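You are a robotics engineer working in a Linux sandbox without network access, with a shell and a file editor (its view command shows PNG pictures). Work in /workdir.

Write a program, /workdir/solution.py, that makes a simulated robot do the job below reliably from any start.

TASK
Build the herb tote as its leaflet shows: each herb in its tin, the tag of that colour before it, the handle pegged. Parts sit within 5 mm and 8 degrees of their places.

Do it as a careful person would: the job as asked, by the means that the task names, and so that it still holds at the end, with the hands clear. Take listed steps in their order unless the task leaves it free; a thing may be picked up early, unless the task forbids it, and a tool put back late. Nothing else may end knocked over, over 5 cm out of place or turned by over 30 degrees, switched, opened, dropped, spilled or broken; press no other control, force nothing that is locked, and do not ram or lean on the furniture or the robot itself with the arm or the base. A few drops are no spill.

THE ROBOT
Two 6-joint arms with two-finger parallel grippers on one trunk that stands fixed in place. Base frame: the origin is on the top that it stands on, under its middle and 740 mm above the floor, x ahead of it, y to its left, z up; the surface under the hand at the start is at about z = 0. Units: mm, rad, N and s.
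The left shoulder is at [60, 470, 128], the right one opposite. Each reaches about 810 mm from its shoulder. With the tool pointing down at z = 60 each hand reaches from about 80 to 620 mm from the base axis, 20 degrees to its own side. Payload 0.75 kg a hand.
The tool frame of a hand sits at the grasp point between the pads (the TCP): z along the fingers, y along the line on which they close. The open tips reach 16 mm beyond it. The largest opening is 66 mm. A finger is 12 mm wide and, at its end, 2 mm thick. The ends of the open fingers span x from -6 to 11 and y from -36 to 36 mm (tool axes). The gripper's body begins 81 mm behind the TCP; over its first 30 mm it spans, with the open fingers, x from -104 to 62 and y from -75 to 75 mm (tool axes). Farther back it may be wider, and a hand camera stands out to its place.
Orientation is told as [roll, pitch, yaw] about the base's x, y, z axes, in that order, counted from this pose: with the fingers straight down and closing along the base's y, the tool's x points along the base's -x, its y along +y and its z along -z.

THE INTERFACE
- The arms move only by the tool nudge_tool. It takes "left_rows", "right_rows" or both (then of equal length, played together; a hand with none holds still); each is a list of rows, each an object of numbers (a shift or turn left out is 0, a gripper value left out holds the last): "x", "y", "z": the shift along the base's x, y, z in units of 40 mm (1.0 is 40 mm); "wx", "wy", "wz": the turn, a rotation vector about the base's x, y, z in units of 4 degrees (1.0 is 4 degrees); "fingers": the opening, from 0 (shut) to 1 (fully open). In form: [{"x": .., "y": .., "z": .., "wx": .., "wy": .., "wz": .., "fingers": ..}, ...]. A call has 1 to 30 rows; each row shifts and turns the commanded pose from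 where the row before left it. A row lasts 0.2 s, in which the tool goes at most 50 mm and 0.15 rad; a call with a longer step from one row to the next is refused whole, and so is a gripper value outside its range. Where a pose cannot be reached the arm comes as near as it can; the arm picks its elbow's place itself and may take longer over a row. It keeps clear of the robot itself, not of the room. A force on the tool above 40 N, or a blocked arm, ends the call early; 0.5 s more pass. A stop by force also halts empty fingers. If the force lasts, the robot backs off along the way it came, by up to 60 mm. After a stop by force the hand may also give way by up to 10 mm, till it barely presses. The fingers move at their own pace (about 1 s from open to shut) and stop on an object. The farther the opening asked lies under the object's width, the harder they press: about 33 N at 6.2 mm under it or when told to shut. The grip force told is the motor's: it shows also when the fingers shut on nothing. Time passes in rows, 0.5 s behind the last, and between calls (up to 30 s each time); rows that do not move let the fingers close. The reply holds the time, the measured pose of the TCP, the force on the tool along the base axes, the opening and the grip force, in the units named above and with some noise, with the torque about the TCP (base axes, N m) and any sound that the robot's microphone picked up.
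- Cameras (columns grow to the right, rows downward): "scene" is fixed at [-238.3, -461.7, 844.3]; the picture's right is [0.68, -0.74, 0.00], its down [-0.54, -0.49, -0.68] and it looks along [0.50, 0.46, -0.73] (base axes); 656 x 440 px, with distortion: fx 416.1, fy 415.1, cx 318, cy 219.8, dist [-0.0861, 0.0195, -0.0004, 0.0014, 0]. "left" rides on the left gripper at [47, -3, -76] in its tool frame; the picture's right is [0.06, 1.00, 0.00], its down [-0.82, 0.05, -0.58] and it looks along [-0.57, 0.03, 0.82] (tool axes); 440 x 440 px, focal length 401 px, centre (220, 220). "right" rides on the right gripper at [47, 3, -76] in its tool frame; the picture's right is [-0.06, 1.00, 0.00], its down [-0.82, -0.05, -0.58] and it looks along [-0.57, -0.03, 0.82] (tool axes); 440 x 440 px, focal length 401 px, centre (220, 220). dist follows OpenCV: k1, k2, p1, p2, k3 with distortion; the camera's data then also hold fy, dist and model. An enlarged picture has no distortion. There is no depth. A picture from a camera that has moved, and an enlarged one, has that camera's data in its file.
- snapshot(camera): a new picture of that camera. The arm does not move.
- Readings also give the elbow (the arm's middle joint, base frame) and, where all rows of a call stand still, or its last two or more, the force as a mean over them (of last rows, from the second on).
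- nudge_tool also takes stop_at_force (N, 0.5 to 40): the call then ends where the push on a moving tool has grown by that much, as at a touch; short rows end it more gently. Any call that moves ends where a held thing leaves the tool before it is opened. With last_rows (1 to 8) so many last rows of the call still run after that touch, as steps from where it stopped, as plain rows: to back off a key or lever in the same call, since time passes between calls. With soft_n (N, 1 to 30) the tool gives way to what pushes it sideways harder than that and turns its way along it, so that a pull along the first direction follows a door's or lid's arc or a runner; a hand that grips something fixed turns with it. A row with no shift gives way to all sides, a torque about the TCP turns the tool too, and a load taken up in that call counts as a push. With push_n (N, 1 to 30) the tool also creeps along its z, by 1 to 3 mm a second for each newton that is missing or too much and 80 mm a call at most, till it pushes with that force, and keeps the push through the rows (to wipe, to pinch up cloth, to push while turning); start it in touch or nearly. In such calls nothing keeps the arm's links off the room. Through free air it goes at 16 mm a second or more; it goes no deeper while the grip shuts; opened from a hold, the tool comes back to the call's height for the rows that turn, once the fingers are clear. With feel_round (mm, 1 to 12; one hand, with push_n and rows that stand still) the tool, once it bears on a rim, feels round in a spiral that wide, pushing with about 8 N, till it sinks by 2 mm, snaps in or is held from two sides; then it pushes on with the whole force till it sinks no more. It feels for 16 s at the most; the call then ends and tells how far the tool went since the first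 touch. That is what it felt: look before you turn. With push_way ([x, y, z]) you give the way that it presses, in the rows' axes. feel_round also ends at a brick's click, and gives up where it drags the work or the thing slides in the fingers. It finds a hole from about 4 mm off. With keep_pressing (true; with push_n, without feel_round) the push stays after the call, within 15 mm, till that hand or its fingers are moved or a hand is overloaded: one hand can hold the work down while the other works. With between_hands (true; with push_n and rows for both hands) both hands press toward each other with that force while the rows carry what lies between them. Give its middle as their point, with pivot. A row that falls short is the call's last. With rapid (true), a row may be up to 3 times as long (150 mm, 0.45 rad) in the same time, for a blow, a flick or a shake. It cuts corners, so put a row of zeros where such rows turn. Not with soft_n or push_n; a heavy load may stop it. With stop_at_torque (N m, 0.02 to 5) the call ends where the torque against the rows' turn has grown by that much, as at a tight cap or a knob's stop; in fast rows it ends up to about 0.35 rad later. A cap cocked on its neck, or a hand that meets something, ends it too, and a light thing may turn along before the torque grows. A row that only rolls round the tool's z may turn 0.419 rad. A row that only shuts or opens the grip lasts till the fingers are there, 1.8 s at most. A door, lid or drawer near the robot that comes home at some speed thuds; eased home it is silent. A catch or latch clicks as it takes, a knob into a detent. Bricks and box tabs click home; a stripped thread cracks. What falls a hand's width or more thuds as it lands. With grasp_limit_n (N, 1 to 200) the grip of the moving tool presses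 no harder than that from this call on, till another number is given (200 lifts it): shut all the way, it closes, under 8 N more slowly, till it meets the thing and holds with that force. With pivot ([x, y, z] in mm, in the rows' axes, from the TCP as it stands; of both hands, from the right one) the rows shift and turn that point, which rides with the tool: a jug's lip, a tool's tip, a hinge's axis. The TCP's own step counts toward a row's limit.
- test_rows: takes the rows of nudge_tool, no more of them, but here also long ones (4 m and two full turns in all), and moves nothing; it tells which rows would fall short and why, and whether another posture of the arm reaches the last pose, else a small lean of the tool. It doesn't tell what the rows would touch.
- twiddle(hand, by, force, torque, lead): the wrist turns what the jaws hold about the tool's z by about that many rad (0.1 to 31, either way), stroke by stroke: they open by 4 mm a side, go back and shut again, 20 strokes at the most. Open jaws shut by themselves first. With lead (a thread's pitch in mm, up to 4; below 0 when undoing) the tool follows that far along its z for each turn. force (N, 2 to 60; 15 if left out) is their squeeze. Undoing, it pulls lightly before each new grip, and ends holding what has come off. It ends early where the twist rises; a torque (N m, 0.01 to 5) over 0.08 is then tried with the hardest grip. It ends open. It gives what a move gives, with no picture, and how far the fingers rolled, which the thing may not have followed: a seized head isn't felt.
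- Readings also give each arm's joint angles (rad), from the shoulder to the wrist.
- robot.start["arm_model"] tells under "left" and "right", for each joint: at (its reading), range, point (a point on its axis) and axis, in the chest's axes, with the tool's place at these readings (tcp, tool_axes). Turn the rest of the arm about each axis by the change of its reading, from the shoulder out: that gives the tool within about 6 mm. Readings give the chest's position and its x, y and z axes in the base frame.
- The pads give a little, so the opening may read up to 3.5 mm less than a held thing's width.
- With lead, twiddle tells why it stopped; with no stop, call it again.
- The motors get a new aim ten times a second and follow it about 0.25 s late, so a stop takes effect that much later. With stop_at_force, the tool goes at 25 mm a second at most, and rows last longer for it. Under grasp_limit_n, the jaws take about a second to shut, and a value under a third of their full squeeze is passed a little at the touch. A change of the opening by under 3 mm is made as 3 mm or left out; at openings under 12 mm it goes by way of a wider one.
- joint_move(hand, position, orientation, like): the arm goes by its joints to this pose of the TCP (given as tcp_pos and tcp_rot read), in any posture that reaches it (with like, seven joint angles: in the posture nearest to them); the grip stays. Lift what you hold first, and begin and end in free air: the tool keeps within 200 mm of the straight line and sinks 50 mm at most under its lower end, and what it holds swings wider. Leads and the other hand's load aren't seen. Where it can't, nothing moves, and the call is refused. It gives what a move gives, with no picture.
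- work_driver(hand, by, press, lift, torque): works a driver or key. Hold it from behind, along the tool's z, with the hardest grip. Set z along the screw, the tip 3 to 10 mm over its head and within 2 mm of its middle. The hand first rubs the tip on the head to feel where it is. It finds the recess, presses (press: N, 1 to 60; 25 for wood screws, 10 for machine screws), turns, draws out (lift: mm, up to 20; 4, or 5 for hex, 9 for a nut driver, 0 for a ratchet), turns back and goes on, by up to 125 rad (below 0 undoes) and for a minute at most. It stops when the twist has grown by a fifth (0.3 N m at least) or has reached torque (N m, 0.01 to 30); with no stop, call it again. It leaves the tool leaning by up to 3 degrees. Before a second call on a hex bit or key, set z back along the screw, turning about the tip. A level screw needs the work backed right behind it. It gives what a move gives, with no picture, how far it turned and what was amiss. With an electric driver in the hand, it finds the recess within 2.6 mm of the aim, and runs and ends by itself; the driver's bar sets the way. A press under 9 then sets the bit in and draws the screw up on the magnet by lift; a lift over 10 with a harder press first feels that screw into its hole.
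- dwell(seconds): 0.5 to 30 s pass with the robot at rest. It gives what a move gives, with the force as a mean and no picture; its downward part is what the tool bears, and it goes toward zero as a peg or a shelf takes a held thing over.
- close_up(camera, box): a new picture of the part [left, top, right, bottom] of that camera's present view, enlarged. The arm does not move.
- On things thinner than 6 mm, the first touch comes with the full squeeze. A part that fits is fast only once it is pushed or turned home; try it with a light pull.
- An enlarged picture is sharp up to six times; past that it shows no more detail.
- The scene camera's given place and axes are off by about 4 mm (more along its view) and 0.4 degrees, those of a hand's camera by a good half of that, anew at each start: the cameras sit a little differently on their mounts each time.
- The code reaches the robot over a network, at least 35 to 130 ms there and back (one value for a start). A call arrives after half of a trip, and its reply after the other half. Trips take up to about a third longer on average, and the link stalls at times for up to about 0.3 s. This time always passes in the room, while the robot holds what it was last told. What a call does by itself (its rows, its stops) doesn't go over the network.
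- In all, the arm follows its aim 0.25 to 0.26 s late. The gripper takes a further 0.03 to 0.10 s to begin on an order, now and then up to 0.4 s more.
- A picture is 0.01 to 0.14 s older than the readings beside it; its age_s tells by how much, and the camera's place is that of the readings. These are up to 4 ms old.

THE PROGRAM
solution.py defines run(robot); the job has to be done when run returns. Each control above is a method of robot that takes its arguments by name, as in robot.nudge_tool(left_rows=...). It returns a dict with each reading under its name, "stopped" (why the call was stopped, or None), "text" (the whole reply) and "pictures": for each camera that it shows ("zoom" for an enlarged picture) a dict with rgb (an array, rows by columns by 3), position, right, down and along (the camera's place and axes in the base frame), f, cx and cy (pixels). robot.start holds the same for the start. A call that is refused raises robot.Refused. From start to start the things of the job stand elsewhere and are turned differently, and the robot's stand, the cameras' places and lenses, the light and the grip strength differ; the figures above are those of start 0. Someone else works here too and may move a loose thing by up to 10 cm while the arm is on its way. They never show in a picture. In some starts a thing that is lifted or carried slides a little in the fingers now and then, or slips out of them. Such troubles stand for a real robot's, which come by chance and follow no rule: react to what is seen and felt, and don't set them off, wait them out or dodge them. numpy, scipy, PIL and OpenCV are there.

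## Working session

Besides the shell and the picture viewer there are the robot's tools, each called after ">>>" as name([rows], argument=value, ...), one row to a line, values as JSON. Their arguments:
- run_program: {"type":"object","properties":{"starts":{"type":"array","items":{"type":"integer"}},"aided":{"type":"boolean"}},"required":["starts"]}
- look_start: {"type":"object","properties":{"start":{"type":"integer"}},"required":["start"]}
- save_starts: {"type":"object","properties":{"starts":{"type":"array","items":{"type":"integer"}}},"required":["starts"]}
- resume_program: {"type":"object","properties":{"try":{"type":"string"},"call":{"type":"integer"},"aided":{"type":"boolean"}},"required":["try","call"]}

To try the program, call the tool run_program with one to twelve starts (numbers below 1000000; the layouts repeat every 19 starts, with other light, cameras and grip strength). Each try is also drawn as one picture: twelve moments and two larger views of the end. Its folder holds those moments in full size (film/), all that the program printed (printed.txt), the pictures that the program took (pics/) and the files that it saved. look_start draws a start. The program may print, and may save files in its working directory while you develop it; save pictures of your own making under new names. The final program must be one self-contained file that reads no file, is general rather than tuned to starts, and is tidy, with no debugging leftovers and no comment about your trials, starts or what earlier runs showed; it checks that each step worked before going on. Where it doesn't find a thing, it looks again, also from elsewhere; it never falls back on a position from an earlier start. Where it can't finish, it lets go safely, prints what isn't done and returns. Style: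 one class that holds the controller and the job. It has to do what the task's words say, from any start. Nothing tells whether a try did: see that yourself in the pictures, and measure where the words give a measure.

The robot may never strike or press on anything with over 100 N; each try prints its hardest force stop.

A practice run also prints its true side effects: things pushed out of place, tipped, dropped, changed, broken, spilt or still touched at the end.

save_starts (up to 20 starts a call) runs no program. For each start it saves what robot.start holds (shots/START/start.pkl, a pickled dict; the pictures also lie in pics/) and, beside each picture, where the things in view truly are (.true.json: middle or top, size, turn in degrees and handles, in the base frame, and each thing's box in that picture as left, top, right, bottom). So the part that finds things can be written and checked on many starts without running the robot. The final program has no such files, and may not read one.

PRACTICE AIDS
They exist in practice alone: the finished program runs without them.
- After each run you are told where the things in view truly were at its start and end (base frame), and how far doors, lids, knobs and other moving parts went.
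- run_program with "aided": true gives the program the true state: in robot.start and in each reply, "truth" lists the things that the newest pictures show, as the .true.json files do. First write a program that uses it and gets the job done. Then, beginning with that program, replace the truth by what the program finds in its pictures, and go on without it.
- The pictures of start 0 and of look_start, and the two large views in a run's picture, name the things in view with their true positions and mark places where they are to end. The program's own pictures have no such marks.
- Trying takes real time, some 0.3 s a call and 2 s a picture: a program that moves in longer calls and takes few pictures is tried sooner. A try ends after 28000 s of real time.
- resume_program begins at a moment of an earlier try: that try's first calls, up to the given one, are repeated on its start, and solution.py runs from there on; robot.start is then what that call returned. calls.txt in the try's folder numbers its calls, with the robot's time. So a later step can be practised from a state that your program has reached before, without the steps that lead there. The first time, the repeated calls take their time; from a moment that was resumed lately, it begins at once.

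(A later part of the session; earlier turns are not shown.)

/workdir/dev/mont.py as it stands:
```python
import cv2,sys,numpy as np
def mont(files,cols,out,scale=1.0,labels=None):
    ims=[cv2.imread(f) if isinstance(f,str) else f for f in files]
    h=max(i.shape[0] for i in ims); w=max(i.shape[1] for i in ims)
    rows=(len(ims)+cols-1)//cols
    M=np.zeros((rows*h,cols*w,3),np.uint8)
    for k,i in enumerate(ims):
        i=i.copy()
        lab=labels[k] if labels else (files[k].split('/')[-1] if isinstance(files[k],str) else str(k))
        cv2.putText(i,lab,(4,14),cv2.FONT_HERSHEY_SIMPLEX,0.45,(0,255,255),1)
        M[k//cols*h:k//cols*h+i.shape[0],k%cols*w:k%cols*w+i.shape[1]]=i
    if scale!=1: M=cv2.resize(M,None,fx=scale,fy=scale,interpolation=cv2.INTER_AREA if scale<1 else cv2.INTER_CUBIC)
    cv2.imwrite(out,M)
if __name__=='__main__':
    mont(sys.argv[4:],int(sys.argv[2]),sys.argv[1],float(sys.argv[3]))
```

```bash
cd /workdir; ls -R runs/003_start5; cut -c1-1500 runs/003_start5/printed.txt; cat runs/003_start5/calls.txt
```

```text
runs/003_start5:
calls.txt
film
film.png
pics
printed.txt
solution.py

runs/003_start5/film:
00_0s.png
01_0s.png
02_0s.png
03_0s.png
04_0s.png
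05_0s.png
06_2s.png
07_2s.png
08_2s.png
09_2s.png
10_2s.png
11_2s.png

runs/003_start5/pics:
000_left.json
000_left.png
000_right.json
000_right.png
000_scene.json
000_scene.png
001_zoom.json
001_zoom.png
002_zoom.json
002_zoom.png
003_zoom.json
003_zoom.png
004_zoom.json
004_zoom.png
005_zoom.json
005_zoom.png
006_zoom.json
006_zoom.png
007_zoom.json
007_zoom.png
008_zoom.json
008_zoom.png
009_zoom.json
009_zoom.png
/workdir/runs/003_start5 3.13.15 (main, Aug  5 2026, 12:25:43) [GCC 15.3.0] ['Refused', 'start']
[{"name": "pine tote floor", "centre": [299.0, 104.0, 18.0], "size": [340.0, 100.0, 36.0], "yaw": -93.0, "tilt": 0, "foot_top_z": [0.0, 36.0]}, {"name": "four-hole tin holder", "centre": [269.0, 435.0, 8.0], "size": [263.0, 82.0, 16.0], "yaw": -90.0, "tilt": 0, "foot_top_z": [0.0, 16.0]}, {"name": "green end board", "centre": [469.0, 510.0, 115.0], "size": [12.0, 112.0, 220.0], "yaw": -90.0, "tilt": 0, "foot_top_z": [5.0, 225.0]}, {"name": "pine slat", "centre": [403.0, 103.0, 22.0], "size": [344.0, 8.0, 34.0], "yaw": -94.0, "tilt": 0, "foot_top_z": [5.0, 39.0]}, {"name": "pink herb tag", "centre": [319.0, 579.0, 10.0], "size": [44.0, 16.0, 38.0], "yaw": 147.0, "tilt": 82, "foot_top_z": [-1.0, 20.0]}, {"name": "green end board", "centre": [469.0, 445.0, 115.0], "size": [12.0, 112.0, 220.0], "yaw": -90.0, "tilt": 0, "foot_top_z": [5.0, 225.0]}, {"name": "pine slat", "centre": [443.0, 100.0, 22.0], "size": [344.0, 8.0, 34.0], "yaw": -94.0, "tilt": 0, "foot_top_z": [5.0, 39.0]}, {"name": "chive plug", "centre": [366.0, -320.0, 74.0], "size": [44.0, 44.0, 148.0], "yaw": -147.0, "tilt": 0, "foot_top_z": [0.0, 148.0]}, {"name": "basil plug", "centre": [73.0, -60.0, 63.0], "size": [48.0, 48.0, 126.0], "yaw": -94.0, "tilt": 0, "foot_top_z": [0.0, 126.0]}, {"name": "blue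 herb tin", "centre": [244.0, -135.0, 40.0], "size": [54.0, 54.0, 80.0], "yaw": -50.0, "tilt": 0, "foot_top_z": [0.0, 80.0]}, {"name": "tote handle", "centre": [483.0, 97.0, 26.0], "size": [368.0, 18.0, 14.0], "yaw": -
0.676114559173584
2.18 times; it has an f, cx and cy of its own
{'zoom': {'position': array([-283.6, -571.5,  742.9]), 'right': array([ 0.7338, -0.6793,  0.    ]), 'down': array([-0.3967, -0.4285, -0.8118]), 'along': array([ 0.5515,  0.5957, -0.5839]), 'f': 1147.4, 'cx': 124.1, 'cy': 354.8, 'age_s': 0.048, 'rgb': (444, 656, 3)}}
1.1458580493927002
1.6113131046295166
2.1495275497436523
4.897369861602783
5.409242630004883
5.908437252044678
6.434351682662964
6.989546060562134
7.2873780727386475
time: 2.0
left_tcp_pos: [359.5, 411.4, 294.7]
left_tcp_rot: [0.003, 0.01, 0.002]
left_contact_force: [-3.8, 0.8, -3.4]
left_wrist_torque: [0.01, -0.12, -0.01]
left_gripper_width: 66.0
left_finger_force: 0.0
left_joint angles: [0.194, -0.15, 0.0, 1.517, -0.002, 1.787, 0.194]
left_elbow: [73.0, 467.1, 434.0]
right_tcp_pos: [395.4, -469.9, 203.3]
right_tcp_rot: [-0.002, 0.014, 0.005]
right_contact_force: [-0.7, 0.5, -0.5]
right_wrist_torque: [0.01, -0.12, 0.02]
right_gripper_width: 66.0
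right_finger_force: 0.1
right_joint angles: [0.002, -0.066, 0.0, 1.731, -0.002, 1.492, -0.003]
right_elbow: [100.0, -469.9, 430.8]
left joints allow a turn about the tool's z of: [3.142, -2.793]
chest position: [-0.0, -0.1, 128.0]
chest axes: [[1.0, 0.0, 0.0], [0.0, 1.0, 0.0], [0.0, 0.0, 1.0]]
dict_keys(['stopped', 'text', 'time', 'left_tcp_pos', 'left_tcp_rot', 'left_contact_force', 'left_wrist_torque', 'left_gripper_width', 'left_finger_force', 'left_joint angles', 'left_elbow', 'right_tcp_pos', 'right_tcp_rot', 'right_contact_force', 'right_wrist_torque', 'right_gripper_width', 'right_finger_force', 'right_joint angles', 'right_elbow', "left joints allow a turn about the tool's z of", 'chest position', 'chest axes', 'truth', 'pictures']) dict_keys([])
[{"name": "pine tote floor", "centre": [299.0, 104.0, 18.0], "size": [340.0, 100.0, 36.0], "yaw": -93.0, "tilt": 0, "foot_top_z": [0.0, 36.0]}, {"name": "four-hole tin holder", "centre": [269.0, 435.0, 8.0], "size": [263.0, 82.0, 16.0], "yaw": -90.0, "tilt": 0, "foot_top_z": [0.0, 16.0]}, {"name": "green end board", "centre": [469.0, 510.0, 115.0], "size": [12.0, 112.0, 220.0], "yaw": -90.0, "tilt": 0, "foot_top_z": [5.0, 225.0]}, {"name": "pine slat", "centre": [403.0, 103.0, 22.0], "size": [344.0, 8.0, 34.0], "yaw": -94.0, "tilt": 0, "foot_top_z": [5.0, 39.0]}, {"name": "pink herb tag", "centre": [319.0, 579.0, 10.0], "size": [44.0, 16.0, 38.0], "yaw": 147.0, "tilt": 82, "foot_top_z": [-1.0, 20.0]}, {"name": "green end board", "centre": [469.0, 445.0, 115.0], "size": [12.0, 112.0, 220.0], "yaw": -90.0, "tilt": 0, "foot_top_z": [5.0, 225.0]}, {"name": "pine slat", "centre": [443.0, 100.0, 22.0], "size": [344.0, 8.0, 34.0], "yaw": -94.0, "tilt": 0, "foot_top_z": [5.0, 39.0]}, {"name": "chive plug", "centre": [366.0, -320.0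, 74.0], "size": [44.0, 44.0, 148.0], "yaw": -147.0, "tilt": 0, "foot_top_z": [0.0, 148.0]}, {"name": "basil plug", "centre": [73.0, -60.0, 63.0], "size": [48.0, 48.0, 126.0], "yaw": -94.0, "tilt": 0, "foot_top_z": [0.0, 126.0]}, {"name": "blue herb tin", "centre": [244.0, -135.0, 40.0], "size": [54.0, 54.0, 80.0], "yaw": -50.0, "tilt": 0, "foot_top_z": [0.0, 80.0]}, {"name": "tote handle", "centre": [483.0, 97.0, 26.0], "size": [368.0, 18.0, 14.0], "yaw": -
1 0.1 s close_up
2 0.2 s close_up
3 0.3 s close_up
4 0.4 s close_up
5 0.5 s close_up
6 0.7 s close_up
7 0.8 s close_up
8 0.9 s close_up
9 1.0 s close_up
10 2.0 s nudge_tool
```

View /workdir/runs/003_start5/film.png

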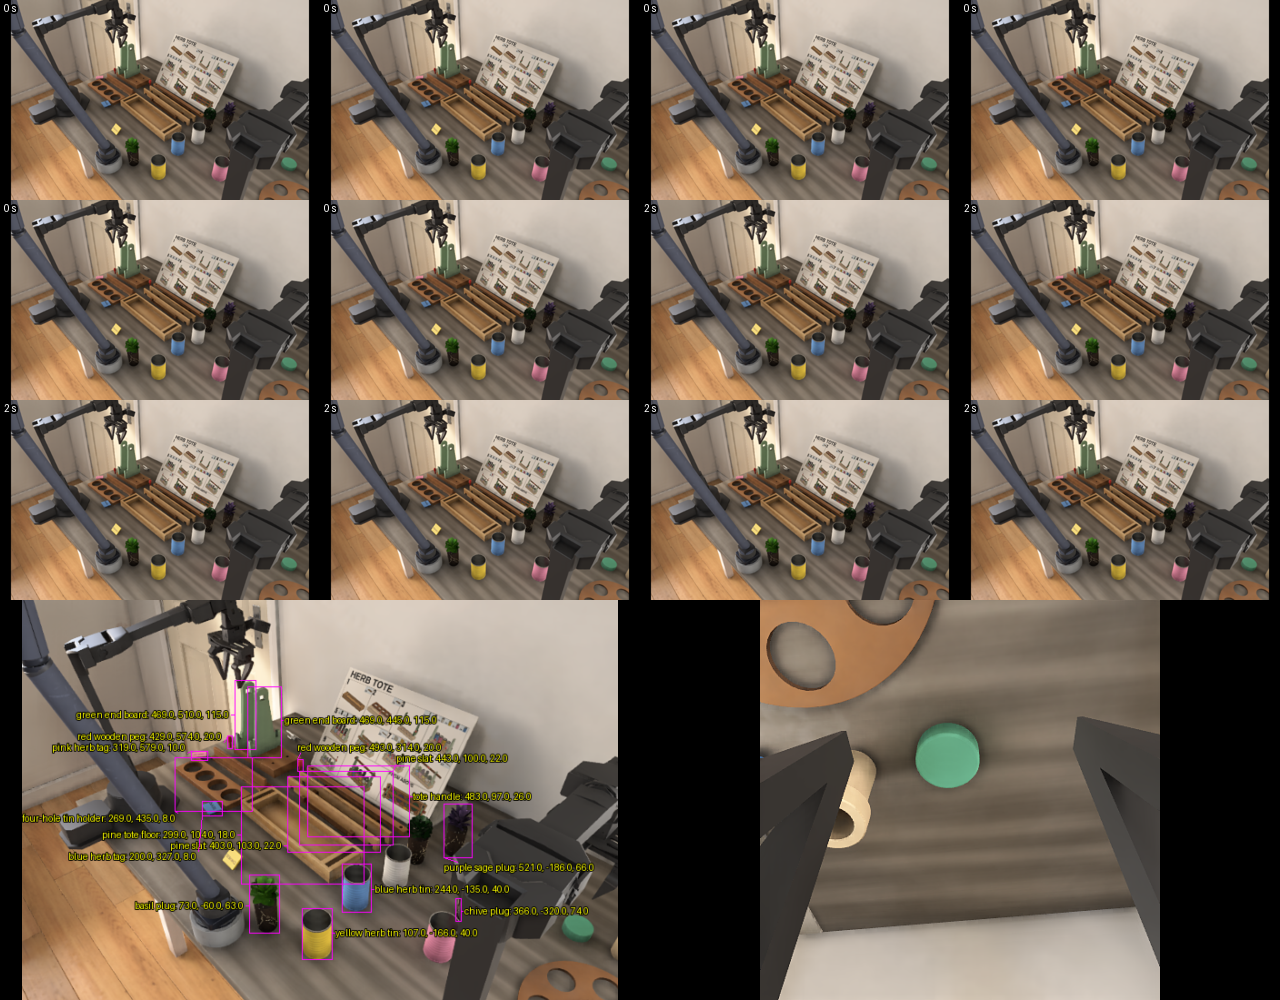

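```bash
cd /workdir; P=runs/003_start5/pics; python3 dev/mont.py view/a.png 2 1.4 $P/00[2-5]_zoom.png; python3 dev/mont.py view/b.png 2 1.4 $P/00[6-9]_zoom.png
```

```text
(no output)
```

View /workdir/view/a.png

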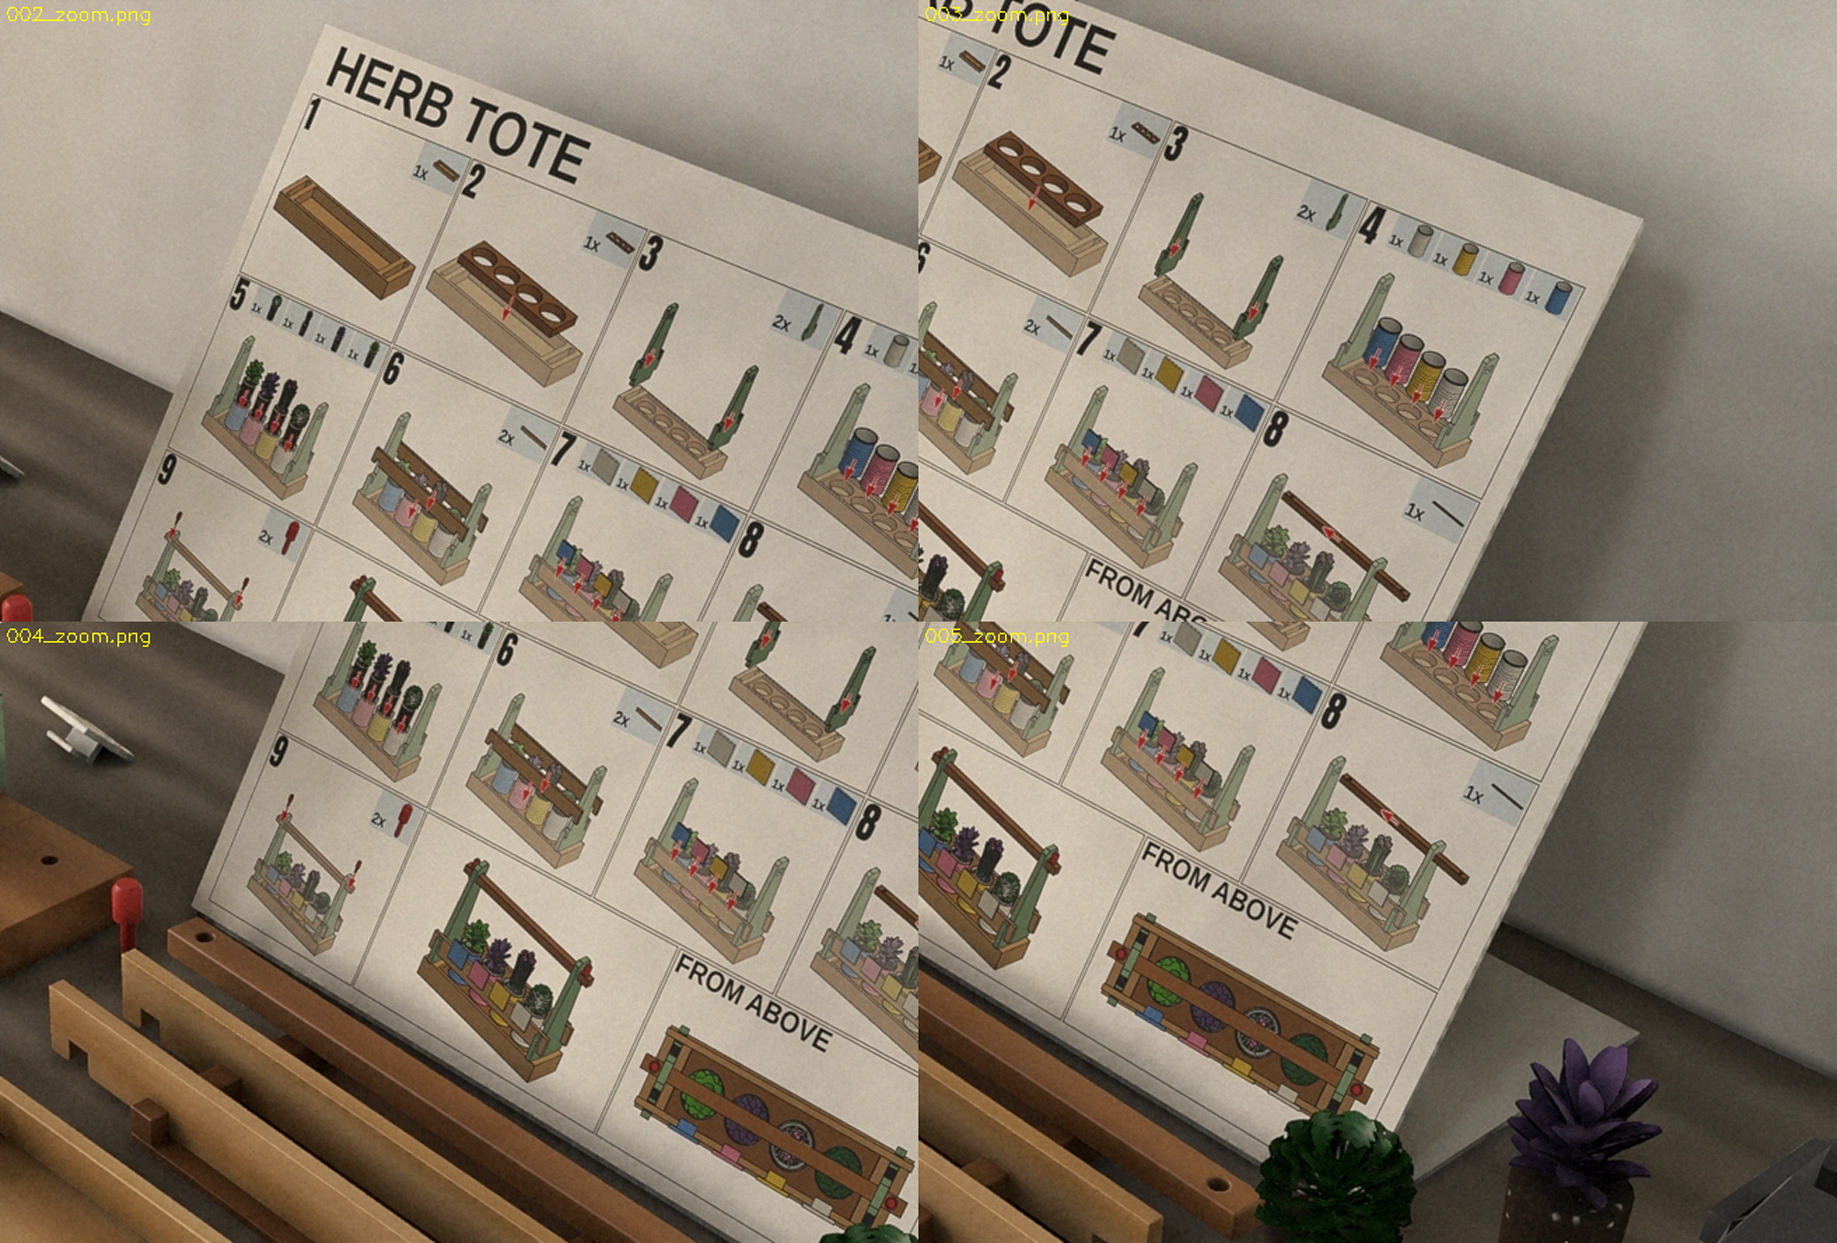

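View /workdir/view/b.png

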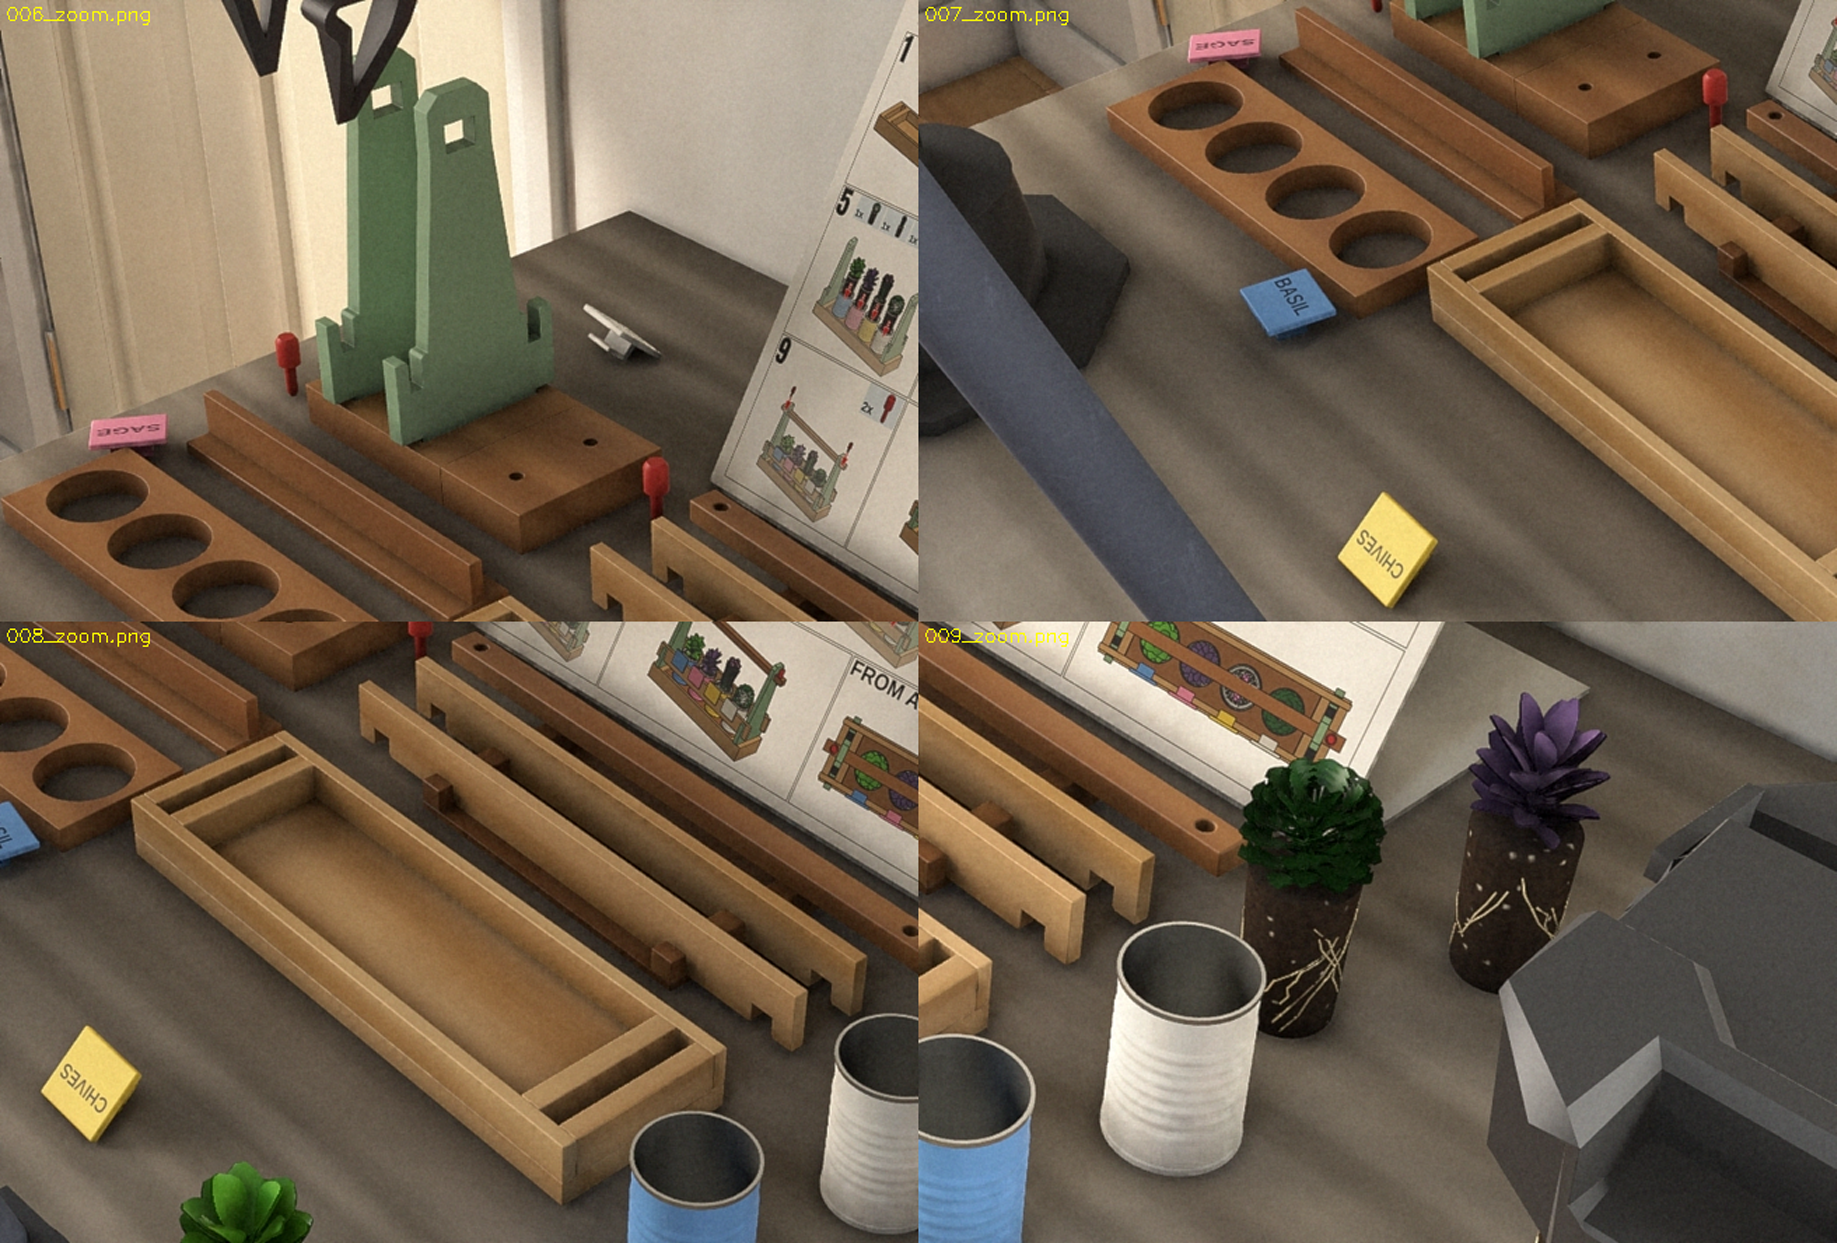

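```bash
cd /workdir
cat > dev/base.py <<'E'
import numpy as np, pickle, time
from scipy.spatial.transform import Rotation as Rot
R0=np.diag([-1.,1.,-1.])
def rot_of(rpy): return Rot.from_euler('xyz',rpy).as_matrix()@R0
def rv(v): return Rot.from_rotvec(v).as_matrix()
def lg(R): return Rot.from_matrix(R).as_rotvec()
def Rz(a): return rv([0,0,a])
def Ry(a): return rv([0,a,0])
def Rx(a): return rv([a,0,0])
SH={'left':np.array([60.,470,128]),'right':np.array([60.,-470,128])}
class Rec:
    def __init__(s,robot):
        s.r=robot; s.log=[('start',{},robot.start,0)]; s.last=robot.start
        s.cmd={h:[np.array(robot.start[h+'_tcp_pos']),rot_of(robot.start[h+'_tcp_rot'])] for h in SH}
    def call(s,name,**k):
        t=time.time(); r=getattr(s.r,name)(**k)
        s.log.append((name,k,r,time.time()-t,{h:[c.copy() for c in s.cmd[h]] for h in SH}))
        if 'left_tcp_pos' in r: s.last=r
        return r
    def pose(s,h): return np.array(s.last[h+'_tcp_pos']),rot_of(s.last[h+'_tcp_rot'])
    def goto(s,h,p,R=None,fingers=None,step=30,ang=0.12,wait=1,**k):
        p0,Rc=s.cmd[h]; p=np.array(p,float)
        if R is None: R=Rc
        w=lg(R@Rc.T); n=max(1,int(np.ceil(max(np.linalg.norm(p-p0)/step,np.linalg.norm(w)/ang))))
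        d=(p-p0)/n/40; ww=np.degrees(w)/n/4
        row=dict(x=d[0],y=d[1],z=d[2],wx=ww[0],wy=ww[1],wz=ww[2])
        if fingers is not None: row['fingers']=fingers
        rows=[row]*n+[dict(x=0)]*wait
        s.cmd[h]=[p,R]
        for i in range(0,len(rows),30): r=s.call('nudge_tool',**{h+'_rows':rows[i:i+30]},**k)
        return r
    def save(s): pickle.dump(s.log,open('log.pkl','wb'))
E
cat > solution.py <<'E'
import sys; sys.path.insert(0,'/workdir/dev')
from base import *
def run(robot):
    s=Rec(robot); h='right'
    def show(tag):
        p,R=s.pose(h); c=s.cmd[h]
        print(tag,'err',np.round(p-c[0],1),np.round(np.degrees(lg(R@c[1].T)),2),'F',s.last[h+'_contact_force'],s.last['stopped'],round(s.log[-1][3],2),s.last['time'])
    for i in range(3): s.goto(h,s.cmd[h][0]); show('zero')
    s.goto(h,[395,-470,300],R0); show('up')
    s.goto(h,[330,-150,280],R0); show('mid')
    s.call('dwell',seconds=2); show('dwell')
    for ax in range(3):
        for d in [1]*8+[-1]*12+[1]*4:
            e=np.zeros(3); e[ax]=d
            s.goto(h,s.cmd[h][0]+e,wait=0); show(f'ax{ax} {d}')
    rng=np.random.default_rng(0)
    for i in range(60):
        p=np.array([rng.uniform(200,400),rng.uniform(-500,-100),rng.uniform(230,330)])
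        s.goto(h,p,rv(rng.normal(0,[.25,.25,.5]))@R0); show('rnd')
    print(s.call('test_rows',right_rows=[dict(x=20)])['text'])
    s.save()
E
```

```text
(no output)
```

>>> run_program(starts=[5])

```text
start 5: the program ran to its end; ended at 212 s after 139 calls; force stops 0; side effects: none; picture: runs/004_start5/film.png
truly, at the start (base frame, mm): pine tote floor middle [299.0, 104.0, 18.0], turned -93.0 degrees; four-hole tin holder middle [269.0, 435.0, 8.0], turned -90.0 degrees; green end board middle [469.0, 510.0, 115.0], turned -90.0 degrees; pine slat middle [403.0, 103.0, 22.0], turned -94.0 degrees; pink herb tag middle [319.0, 579.0, 10.0], turned 147.0 degrees; green end board middle [469.0, 445.0, 115.0], turned -90.0 degrees; pine slat middle [443.0, 100.0, 22.0], turned -94.0 degrees; chive plug middle [366.0, -320.0, 74.0], turned -147.0 degrees; basil plug middle [73.0, -60.0, 63.0], turned -94.0 degrees; blue herb tin middle [244.0, -135.0, 40.0], turned -50.0 degrees; tote handle middle [483.0, 97.0, 26.0], turned -94.0 degrees; blue herb tag middle [200.0, 327.0, 8.0], turned -103.0 degrees; red wooden peg middle [429.0, 574.0, 20.0], turned 114.0 degrees; purple sage plug middle [521.0, -186.0, 66.0], turned -43.0 degrees; red wooden peg middle [493.0, 314.0, 20.0], turned 168.0 degrees; yellow herb tin middle [107.0, -166.0, 40.0], turned -180.0 degrees
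truly, at the end (base frame, mm): pine tote floor middle [299.0, 104.0, 18.0], turned -93.0 degrees; four-hole tin holder middle [269.0, 435.0, 8.0], turned -90.0 degrees; green end board middle [469.0, 510.0, 115.0], turned -90.0 degrees; pine slat middle [403.0, 103.0, 22.0], turned -94.0 degrees; pink herb tag middle [319.0, 579.0, 10.0], turned 147.0 degrees; green end board middle [469.0, 445.0, 115.0], turned -90.0 degrees; pine slat middle [443.0, 100.0, 22.0], turned -94.0 degrees; chive plug middle [366.0, -320.0, 74.0], turned -147.0 degrees; basil plug middle [73.0, -60.0, 63.0], turned -94.0 degrees; blue herb tin middle [244.0, -135.0, 40.0], turned -50.0 degrees; tote handle middle [483.0, 97.0, 26.0], turned -94.0 degrees; blue herb tag middle [200.0, 327.0, 8.0], turned -103.0 degrees; red wooden peg middle [429.0, 574.0, 20.0], turned 114.0 degrees; purple sage plug middle [521.0, -186.0, 66.0], turned -43.0 degrees; red wooden peg middle [493.0, 314.0, 20.0], turned 168.0 degrees; yellow herb tin middle [107.0, -166.0, 40.0], turned -180.0 degrees
r [-20.4  -8.   -2.8] [ 3.25 -3.96 -4.58] F [-2.5, 0.4, -3.0] None 0.82 149.7
rnd err [-21.6  -8.1  -5. ] [ 1.38 -5.85 -2.7 ] F [-5.8, -3.2, -3.6] None 0.61 152.1
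rnd err [-17.9  -6.9  -4. ] [ 3.93 -3.41 -3.89] F [4.4, 3.8, 3.7] None 0.71 153.9
rnd err [-18.   -8.1   1.3] [-0.71 -6.31 -4.56] F [0.4, 1.6, 1.2] None 0.63 156.3
rnd err [-21.5  -9.1  -5. ] [ 1.06 -5.46 -3.09] F [-3.6, -4.4, -3.0] None 0.56 158.6
rnd err [-18.9  -7.5  -0.2] [ 2.14 -6.46 -2.92] F [0.4, 0.9, 1.7] None 0.41 160.2
rnd err [-19.3  -6.   -4.5] [ 2.32 -5.78 -1.56] F [3.4, 3.5, 3.2] None 0.67 161.8
rnd err [-19.3  -9.2  -3.9] [-2.3  -7.08 -0.17] F [-0.8, -5.8, -3.2] None 0.54 163.8
rnd err [-20.7  -9.   -3.8] [ 5.56 -0.98 -4.05] F [-4.2, -1.5, -4.2] None 0.83 167.2
rnd err [-20.8 -10.8  -3.5] [-0.06 -5.75 -4.18] F [-2.5, -4.1, -3.3] None 0.62 169.8
rnd err [-18.9  -8.7  -1.5] [ 5.68 -1.63 -3.07] F [2.9, 1.7, 4.6] None 0.89 172.6
rnd err [-28.4  -2.3  -2.5] [  4.41 -11.77   1.57] F [-5.7, -1.2, -4.0] None 0.7 175.4
rnd err [-26.4  -3.4  -1.1] [  4.12 -11.39   0.96] F [3.9, 0.8, 3.2] None 0.41 177.0
rnd err [-25.9  -2.8  -2.6] [  1.85 -10.52  -6.54] F [2.7, 0.1, 2.1] None 0.65 179.6
rnd err [-28.2  -3.4  -6.2] [ -1.54 -11.94   2.83] F [-3.3, -5.8, -4.8] None 0.98 181.8
rnd err [-25.7   0.5  -6.7] [-11.2   -7.25   3.14] F [4.5, 5.4, 2.0] None 0.62 184.0
rnd err [-24.8  -2.1  -0.3] [  0.77 -12.17   3.54] F [4.1, 0.3, 1.5] None 0.71 186.7
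rnd err [-26.4  -4.7  -5.2] [  5.55 -10.54   3.69] F [-2.3, -6.4, -4.8] None 0.83 189.8
rnd err [-26.2  -2.2  -3.5] [ 9.17 -7.84 -2.23] F [2.0, 3.5, 3.3] None 0.77 191.9
rnd err [-30.9  -3.   -5.5] [ 6.4  -9.71  1.61] F [-5.8, -0.7, -3.2] None 0.67 194.5
rnd err [-26.   -2.9  -5.6] [11.83 -2.75  3.74] F [1.2, -0.2, -3.5] None 0.49 196.5
rnd err [-28.2  -3.1  -3.4] [  1.31 -11.16   5.23] F [-3.0, -3.6, -3.9] None 0.86 199.3
rnd err [-25.8  -3.2   0.8] [11.27 -5.16  3.4 ] F [0.7, 0.6, 2.4] None 0.65 201.7
rnd err [-28.1  -3.1  -0.9] [ 8.3  -8.93  2.67] F [0.0, -0.4, 1.2] None 1.07 204.3
rnd err [-29.4  -4.7  -4.3] [ 7.92 -8.55  2.2 ] F [-1.6, -0.4, -1.7] None 0.7 206.9
rnd err [-29.2  -2.8  -3.7] [12.58 -1.31  3.16] F [-3.0, 0.4, -3.6] None 0.61 209.1
rnd err [-27.9  -3.   -4.5] [12.18 -0.63  2.4 ] F [-3.8, 0.5, -3.9] None 0.42 210.5
rnd err [-25.6  -3.4  -4.3] [11.54 -1.54  5.09] F [4.6, 1.2, 2.9] None 0.42 212.0
right hand would fall short: row 1 (row 1: the arm is stretched; short by 526.0 mm and 0.0 rad; no clear posture reaches the last pose from here)
```

```bash
cd /workdir; cat runs/004*/printed.txt | cut -c1-200 | awk 'NR<=100 || NR>136'
```

```text
zero err [0.  0.  0.1] [0. 0. 0.] F [-0.8, 0.5, -0.6] None 0.27 1.0
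zero err [0.  0.  0.1] [0. 0. 0.] F [-1.8, 0.0, -0.4] None 0.25 2.0
zero err [0.  0.1 0.2] [0. 0. 0.] F [-1.3, -0.1, -0.7] None 0.24 3.0
up err [-0.9  0.2 -1.1] [-0.11  0.23  0.11] F [-5.2, 0.2, -4.2] None 0.41 4.6
mid err [ 0.  -0.3 -0.9] [-0.57 -0.    0.11] F [-5.1, -6.3, -4.4] None 0.69 7.6
dwell err [ 0.2 -0.2 -0.6] [-0.57 -0.12  0.11] F [-4.2, -3.5, -4.6] None 0.73 10.3
ax0 1 err [-0.8 -0.1 -0.5] [-0.57 -0.12  0.11] F [-3.4, -3.5, -3.7] None 0.2 11.1
ax0 1 err [-1.1  0.2 -1.3] [-0.57 -0.12  0.11] F [-5.5, -5.9, -3.9] None 0.2 11.9
ax0 1 err [-1.   0.6 -0.4] [-0.57 -0.11 -0.  ] F [-5.3, -6.2, -4.3] None 0.2 12.7
ax0 1 err [-1.2  0.9 -0.6] [-0.57 -0.11 -0.  ] F [-4.6, -4.4, -4.0] None 0.42 13.5
ax0 1 err [-0.8  0.7 -1.1] [-0.57 -0.11 -0.  ] F [-4.6, -5.6, -5.7] None 0.36 14.3
ax0 1 err [-0.8  0.7 -1. ] [-0.57 -0.11 -0.  ] F [-5.2, -6.4, -5.2] None 0.25 15.1
ax0 1 err [-1.2  0.3 -0.6] [-0.57 -0.11 -0.  ] F [-5.2, -5.9, -4.2] None 0.25 15.9
ax0 1 err [-0.9  0.2 -0.9] [-0.57 -0.11 -0.06] F [-3.4, -2.9, -2.3] None 0.25 16.7
ax0 -1 err [ 0.2  0.3 -0.8] [-0.57 -0.11 -0.06] F [-3.4, -3.4, -2.6] None 0.24 17.5
ax0 -1 err [ 1.3  0.2 -0.9] [-0.57 -0.11 -0.06] F [0.0, -1.0, -0.2] None 0.26 18.3
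ax0 -1 err [ 2.3  0.2 -0.9] [-0.57 -0.11 -0.06] F [-0.7, -0.9, -0.4] None 0.46 19.2
ax0 -1 err [ 3.2  0.2 -1. ] [-0.57 -0.11 -0.06] F [2.2, 2.7, 3.4] None 0.23 20.0
ax0 -1 err [ 2.8  1.  -2.4] [-0.69  0.    0.  ] F [4.4, 3.4, 3.1] None 0.22 20.8
ax0 -1 err [ 2.7  1.8 -2.5] [-0.8  0.   0. ] F [2.6, 4.1, 2.9] None 0.22 21.6
ax0 -1 err [ 3.4  2.  -2.6] [-0.8  0.   0. ] F [3.7, 3.3, 3.4] None 0.22 22.4
ax0 -1 err [ 3.9  1.7 -4. ] [-0.97  0.23  0.  ] F [5.4, 4.8, 4.4] None 0.23 23.2
ax0 -1 err [ 4.   1.7 -5.5] [-1.09  0.29  0.  ] F [4.6, 5.5, 3.7] None 0.23 24.1
ax0 -1 err [ 3.6  2.6 -5.6] [-1.09  0.29  0.  ] F [5.0, 5.9, 3.7] None 0.43 24.9
ax0 -1 err [ 3.9  2.3 -7. ] [-1.26  0.52  0.01] F [5.6, 7.2, 4.8] None 0.22 25.6
ax0 -1 err [ 4.   2.5 -7.2] [-1.26  0.52  0.01] F [5.8, 7.3, 4.0] None 0.28 26.4
ax0 1 err [ 2.9  2.4 -7.1] [-1.26  0.52  0.01] F [2.9, 4.5, 0.8] None 0.22 27.3
ax0 1 err [ 1.9  2.4 -7. ] [-1.26  0.52  0.01] F [4.0, 3.4, 1.6] None 0.22 28.1
ax0 1 err [ 0.9  2.4 -6.9] [-1.26  0.4   0.  ] F [0.5, 1.3, -0.8] None 0.22 28.9
ax0 1 err [ 0.4  1.9 -6.5] [-1.26  0.4  -0.11] F [-2.8, -2.0, -4.0] None 0.22 29.7
ax1 1 err [ 0.7  1.2 -5.7] [-1.2   0.29 -0.11] F [-3.2, -2.4, -3.2] None 0.44 30.5
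ax1 1 err [ 0.9  0.8 -3.5] [-0.92  0.12 -0.11] F [-3.0, -4.7, -3.6] None 0.22 31.3
ax1 1 err [ 0.9 -0.2 -3.3] [-0.92  0.12 -0.11] F [-3.4, -3.9, -4.7] None 0.27 32.1
ax1 1 err [ 1.4 -0.9 -1.7] [-0.69  0.   -0.11] F [-3.8, -5.3, -4.4] None 0.24 32.9
ax1 1 err [ 1.7 -1.2 -1.2] [-0.57 -0.11 -0.12] F [-4.6, -5.9, -4.0] None 0.25 33.7
ax1 1 err [ 0.8 -1.3 -0.9] [-0.57 -0.11 -0.  ] F [-4.9, -5.2, -4.3] None 0.24 34.5
ax1 1 err [ 0.6 -1.2 -1.4] [-0.57 -0.11 -0.  ] F [-5.1, -4.9, -4.7] None 0.26 35.3
ax1 1 err [ 1.3 -1.1 -0.7] [-0.57 -0.11 -0.  ] F [-4.2, -5.8, -5.3] None 0.43 36.2
ax1 -1 err [ 1.3  0.  -0.7] [-0.57 -0.23 -0.  ] F [-4.5, -6.1, -4.0] None 0.22 37.0
ax1 -1 err [ 1.4  1.1 -0.6] [-0.57 -0.23 -0.  ] F [-1.7, -1.4, -1.4] None 0.24 37.9
ax1 -1 err [ 1.4  2.1 -0.7] [-0.57 -0.23 -0.  ] F [1.7, 1.8, 1.2] None 0.23 38.8
ax1 -1 err [ 1.   2.5 -1.8] [-0.69  0.    0.  ] F [2.7, 4.0, 4.0] None 0.23 39.6
ax1 -1 err [ 1.3  3.  -2.5] [-0.92  0.   -0.11] F [3.9, 4.9, 3.6] None 0.22 40.4
ax1 -1 err [ 1.6  3.2 -4.8] [-1.09  0.23 -0.11] F [4.2, 4.8, 3.8] None 0.44 41.2
ax1 -1 err [ 1.7  3.5 -5.8] [-1.2   0.29 -0.11] F [5.3, 6.6, 3.5] None 0.22 42.0
ax1 -1 err [ 2.   4.  -6.1] [-1.2   0.29 -0.11] F [6.3, 6.6, 4.9] None 0.21 42.8
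ax1 -1 err [ 2.2  3.9 -7.4] [-1.32  0.4  -0.11] F [4.3, 5.7, 2.5] None 0.21 43.6
ax1 -1 err [ 2.2  4.1 -6.3] [-1.32  0.4  -0.11] F [5.4, 7.2, 3.7] None 0.21 44.5
ax1 -1 err [ 2.4  4.1 -6.8] [-1.32  0.4  -0.11] F [6.2, 7.0, 4.3] None 0.21 45.2
ax1 -1 err [ 2.8  4.7 -7. ] [-1.32  0.4   0.  ] F [6.6, 7.6, 5.5] None 0.21 46.1
ax1 1 err [ 2.8  3.6 -7. ] [-1.32  0.4  -0.11] F [4.4, 5.7, 1.8] None 0.38 46.9
ax1 1 err [ 2.7  2.2 -6.8] [-1.32  0.4  -0.11] F [2.1, 4.1, 1.5] None 0.2 47.7
ax1 1 err [ 2.7  1.2 -6.6] [-1.32  0.4  -0.11] F [0.6, 0.8, -1.5] None 0.22 48.6
ax1 1 err [ 2.6  0.3 -6.4] [-1.32  0.4  -0.11] F [-0.2, 0.0, -1.4] None 0.2 49.4
ax2 1 err [ 2.7  0.3 -7. ] [-1.32  0.4   0.  ] F [-2.2, -1.7, -3.1] None 0.2 50.2
ax2 1 err [ 2.8  0.5 -5.3] [-1.09  0.23  0.  ] F [-2.6, -3.2, -4.5] None 0.21 51.1
ax2 1 err [ 2.5  0.3 -5.4] [-1.09  0.23  0.  ] F [-1.3, -4.0, -4.3] None 0.39 51.9
ax2 1 err [ 2.4  0.5 -3.6] [-0.92  0.11  0.  ] F [-2.7, -3.2, -4.2] None 0.21 52.8
ax2 1 err [ 2.2  0.4 -4.3] [-1.03  0.11  0.  ] F [-2.3, -3.3, -4.6] None 0.2 53.5
ax2 1 err [ 2.2  0.  -3. ] [-0.92  0.11  0.  ] F [-3.1, -4.7, -5.1] None 0.2 54.4
ax2 1 err [ 2.1 -0.1 -3.6] [-0.92  0.11  0.  ] F [-3.1, -5.4, -3.7] None 0.21 55.2
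ax2 1 err [ 1.8 -0.1 -3.8] [-0.92  0.11  0.  ] F [-3.4, -4.7, -4.6] None 0.24 56.1
ax2 -1 err [ 1.7 -0.2 -2.5] [-0.92  0.11  0.  ] F [-0.9, -2.1, -1.8] None 0.22 56.9
ax2 -1 err [ 1.8 -0.1 -1.5] [-0.92  0.    0.  ] F [0.1, 0.2, 0.5] None 0.43 57.7
ax2 -1 err [ 2.3  0.4 -0.9] [-0.69 -0.11 -0.  ] F [1.8, 1.9, 3.0] None 0.23 58.5
ax2 -1 err [ 2.7  0.7 -0.8] [-0.69 -0.11 -0.  ] F [2.6, 2.7, 3.3] None 0.23 59.4
ax2 -1 err [2.7 0.7 0. ] [-0.69 -0.11 -0.  ] F [1.7, 2.0, 2.9] None 0.23 60.2
ax2 -1 err [ 2.9  1.1 -0.4] [-0.69 -0.11 -0.  ] F [3.6, 3.0, 3.5] None 0.22 61.0
ax2 -1 err [ 3.1  1.4 -0.1] [-0.63 -0.23 -0.  ] F [2.3, 2.0, 3.5] None 0.23 61.8
ax2 -1 err [ 2.8  1.2 -1.6] [-0.8  0.   0. ] F [3.7, 4.5, 4.2] None 0.22 62.6
ax2 -1 err [ 2.9  1.2 -2.9] [-0.86  0.11  0.  ] F [4.9, 4.2, 4.3] None 0.45 63.4
ax2 -1 err [ 2.8  1.2 -3.9] [-0.97  0.11  0.  ] F [3.9, 4.3, 3.5] None 0.23 64.2
ax2 -1 err [ 2.9  1.7 -4.2] [-0.97  0.11  0.  ] F [5.1, 5.2, 4.3] None 0.23 65.0
ax2 -1 err [ 3.   1.9 -3.4] [-0.97  0.11  0.  ] F [3.9, 5.5, 3.5] None 0.22 65.9
ax2 1 err [ 2.9  1.9 -4.4] [-0.97  0.11  0.  ] F [1.9, 2.2, 1.6] None 0.24 66.7
ax2 1 err [ 2.8  1.7 -5.3] [-0.97  0.23  0.  ] F [0.5, 1.2, -0.6] None 0.25 67.5
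ax2 1 err [ 2.2  1.  -6.2] [-1.2   0.29  0.  ] F [-1.4, -0.7, -2.4] None 0.25 68.3
ax2 1 err [ 1.8  0.6 -5.8] [-1.2   0.29  0.  ] F [-2.6, -2.4, -3.6] None 0.48 69.1
rnd err [1.8 0.2 0.3] [-0.18  0.35 -0.25] F [3.7, 0.8, 2.7] None 0.74 71.7
rnd err [-0.6 -0.3 -1.4] [-0.66 -0.04  0.64] F [-4.0, -6.0, -4.2] None 0.6 73.9
rnd err [ 0.5  0.8 -3.4] [-0.31  0.7   0.11] F [1.9, 0.0, -0.7] None 1.01 76.7
rnd err [ 1.8 -0.4  3.9] [-0.61 -0.19 -0.29] F [3.3, 0.6, 3.5] None 0.63 78.9
rnd err [-0.3  1.6  0.8] [ 0.02 -0.14  0.36] F [-4.1, -1.9, -5.2] None 0.76 80.8
rnd err [0.1 0.2 6. ] [-0.05 -0.78 -0.44] F [0.0, 0.1, 3.7] None 0.41 82.4
rnd err [-0.4 -2.3 -1.1] [-0.06  0.32 -0.48] F [-3.5, -3.8, -3.8] None 0.6 84.8
rnd err [1.  1.9 5. ] [ 1.04 -0.29 -0.46] F [-0.2, 0.5, 0.8] None 0.81 87.2
rnd err [-1.4 -1.1  0.3] [-0.33 -0.28  0.67] F [-2.1, -5.9, -4.5] None 0.59 89.6
rnd err [-0.5  0.7  3.6] [-0.4  -0.61 -0.12] F [2.3, 0.5, 2.2] None 0.68 92.4
rnd err [-3.9 -0.1  0.5] [ 0.06 -0.46 -0.05] F [-3.1, -1.7, -3.3] None 0.67 94.2
rnd err [  1.  -16.4  -2.1] [ 1.09 -0.5  -0.84] F [-3.0, -8.1, -3.2] None 0.77 97.0
rnd err [  4.5 -13.5  -9.4] [-1.36 -0.1  -1.37] F [5.6, 4.8, 2.3] None 0.78 100.0
rnd err [  4.3 -15.4  -5.8] [ 0.72  0.93 -1.65] F [6.8, 2.1, 4.8] None 0.88 102.4
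rnd err [  0.9 -16.3  -2.1] [ 0.93  1.17 -2.19] F [-3.8, -3.7, -3.7] None 0.64 105.0
rnd err [  0.9 -15.9  -0.5] [ 1.18 -0.35 -1.31] F [-0.6, 0.1, 1.5] None 0.63 107.6
rnd err [  0.6 -14.5  -3.1] [ 0.15 -1.59 -0.27] F [-1.3, -7.2, -5.2] None 0.72 109.7
rnd err [ -8.  -15.1  -0.2] [-0.65 -3.92 -1.23] F [-5.2, -6.3, -3.7] None 0.41 111.3
rnd err [ -6.6 -13.3   1.9] [ 2.24 -1.79 -1.98] F [2.1, 5.3, 3.6] None 0.59 113.7
rnd err [-20.1  -6.4  -3. ] [ 4.32 -3.64 -4.11] F [-6.4, -3.4, -4.8] None 0.69 115.5
rnd err [-18.7  -7.6  -0.8] [-0.34 -5.15 -4.21] F [2.4, 0.9, 3.6] None 0.69 118.3
rnd err [-23.7  -7.6  -2.5] [ 2.17 -4.97 -3.45] F [-3.6, -0.7, -1.7] None 0.5 120.3
rnd err [-27.9  -3.   -4.5] [12.18 -0.63  2.4 ] F [-3.8, 0.5, -3.9] None 0.42 210.5
rnd err [-25.6  -3.4  -4.3] [11.54 -1.54  5.09] F [4.6, 1.2, 2.9] None 0.42 212.0
right hand would fall short: row 1 (row 1: the arm is stretched; short by 526.0 mm and 0.0 rad; no clear posture reaches the last pose from here)
```

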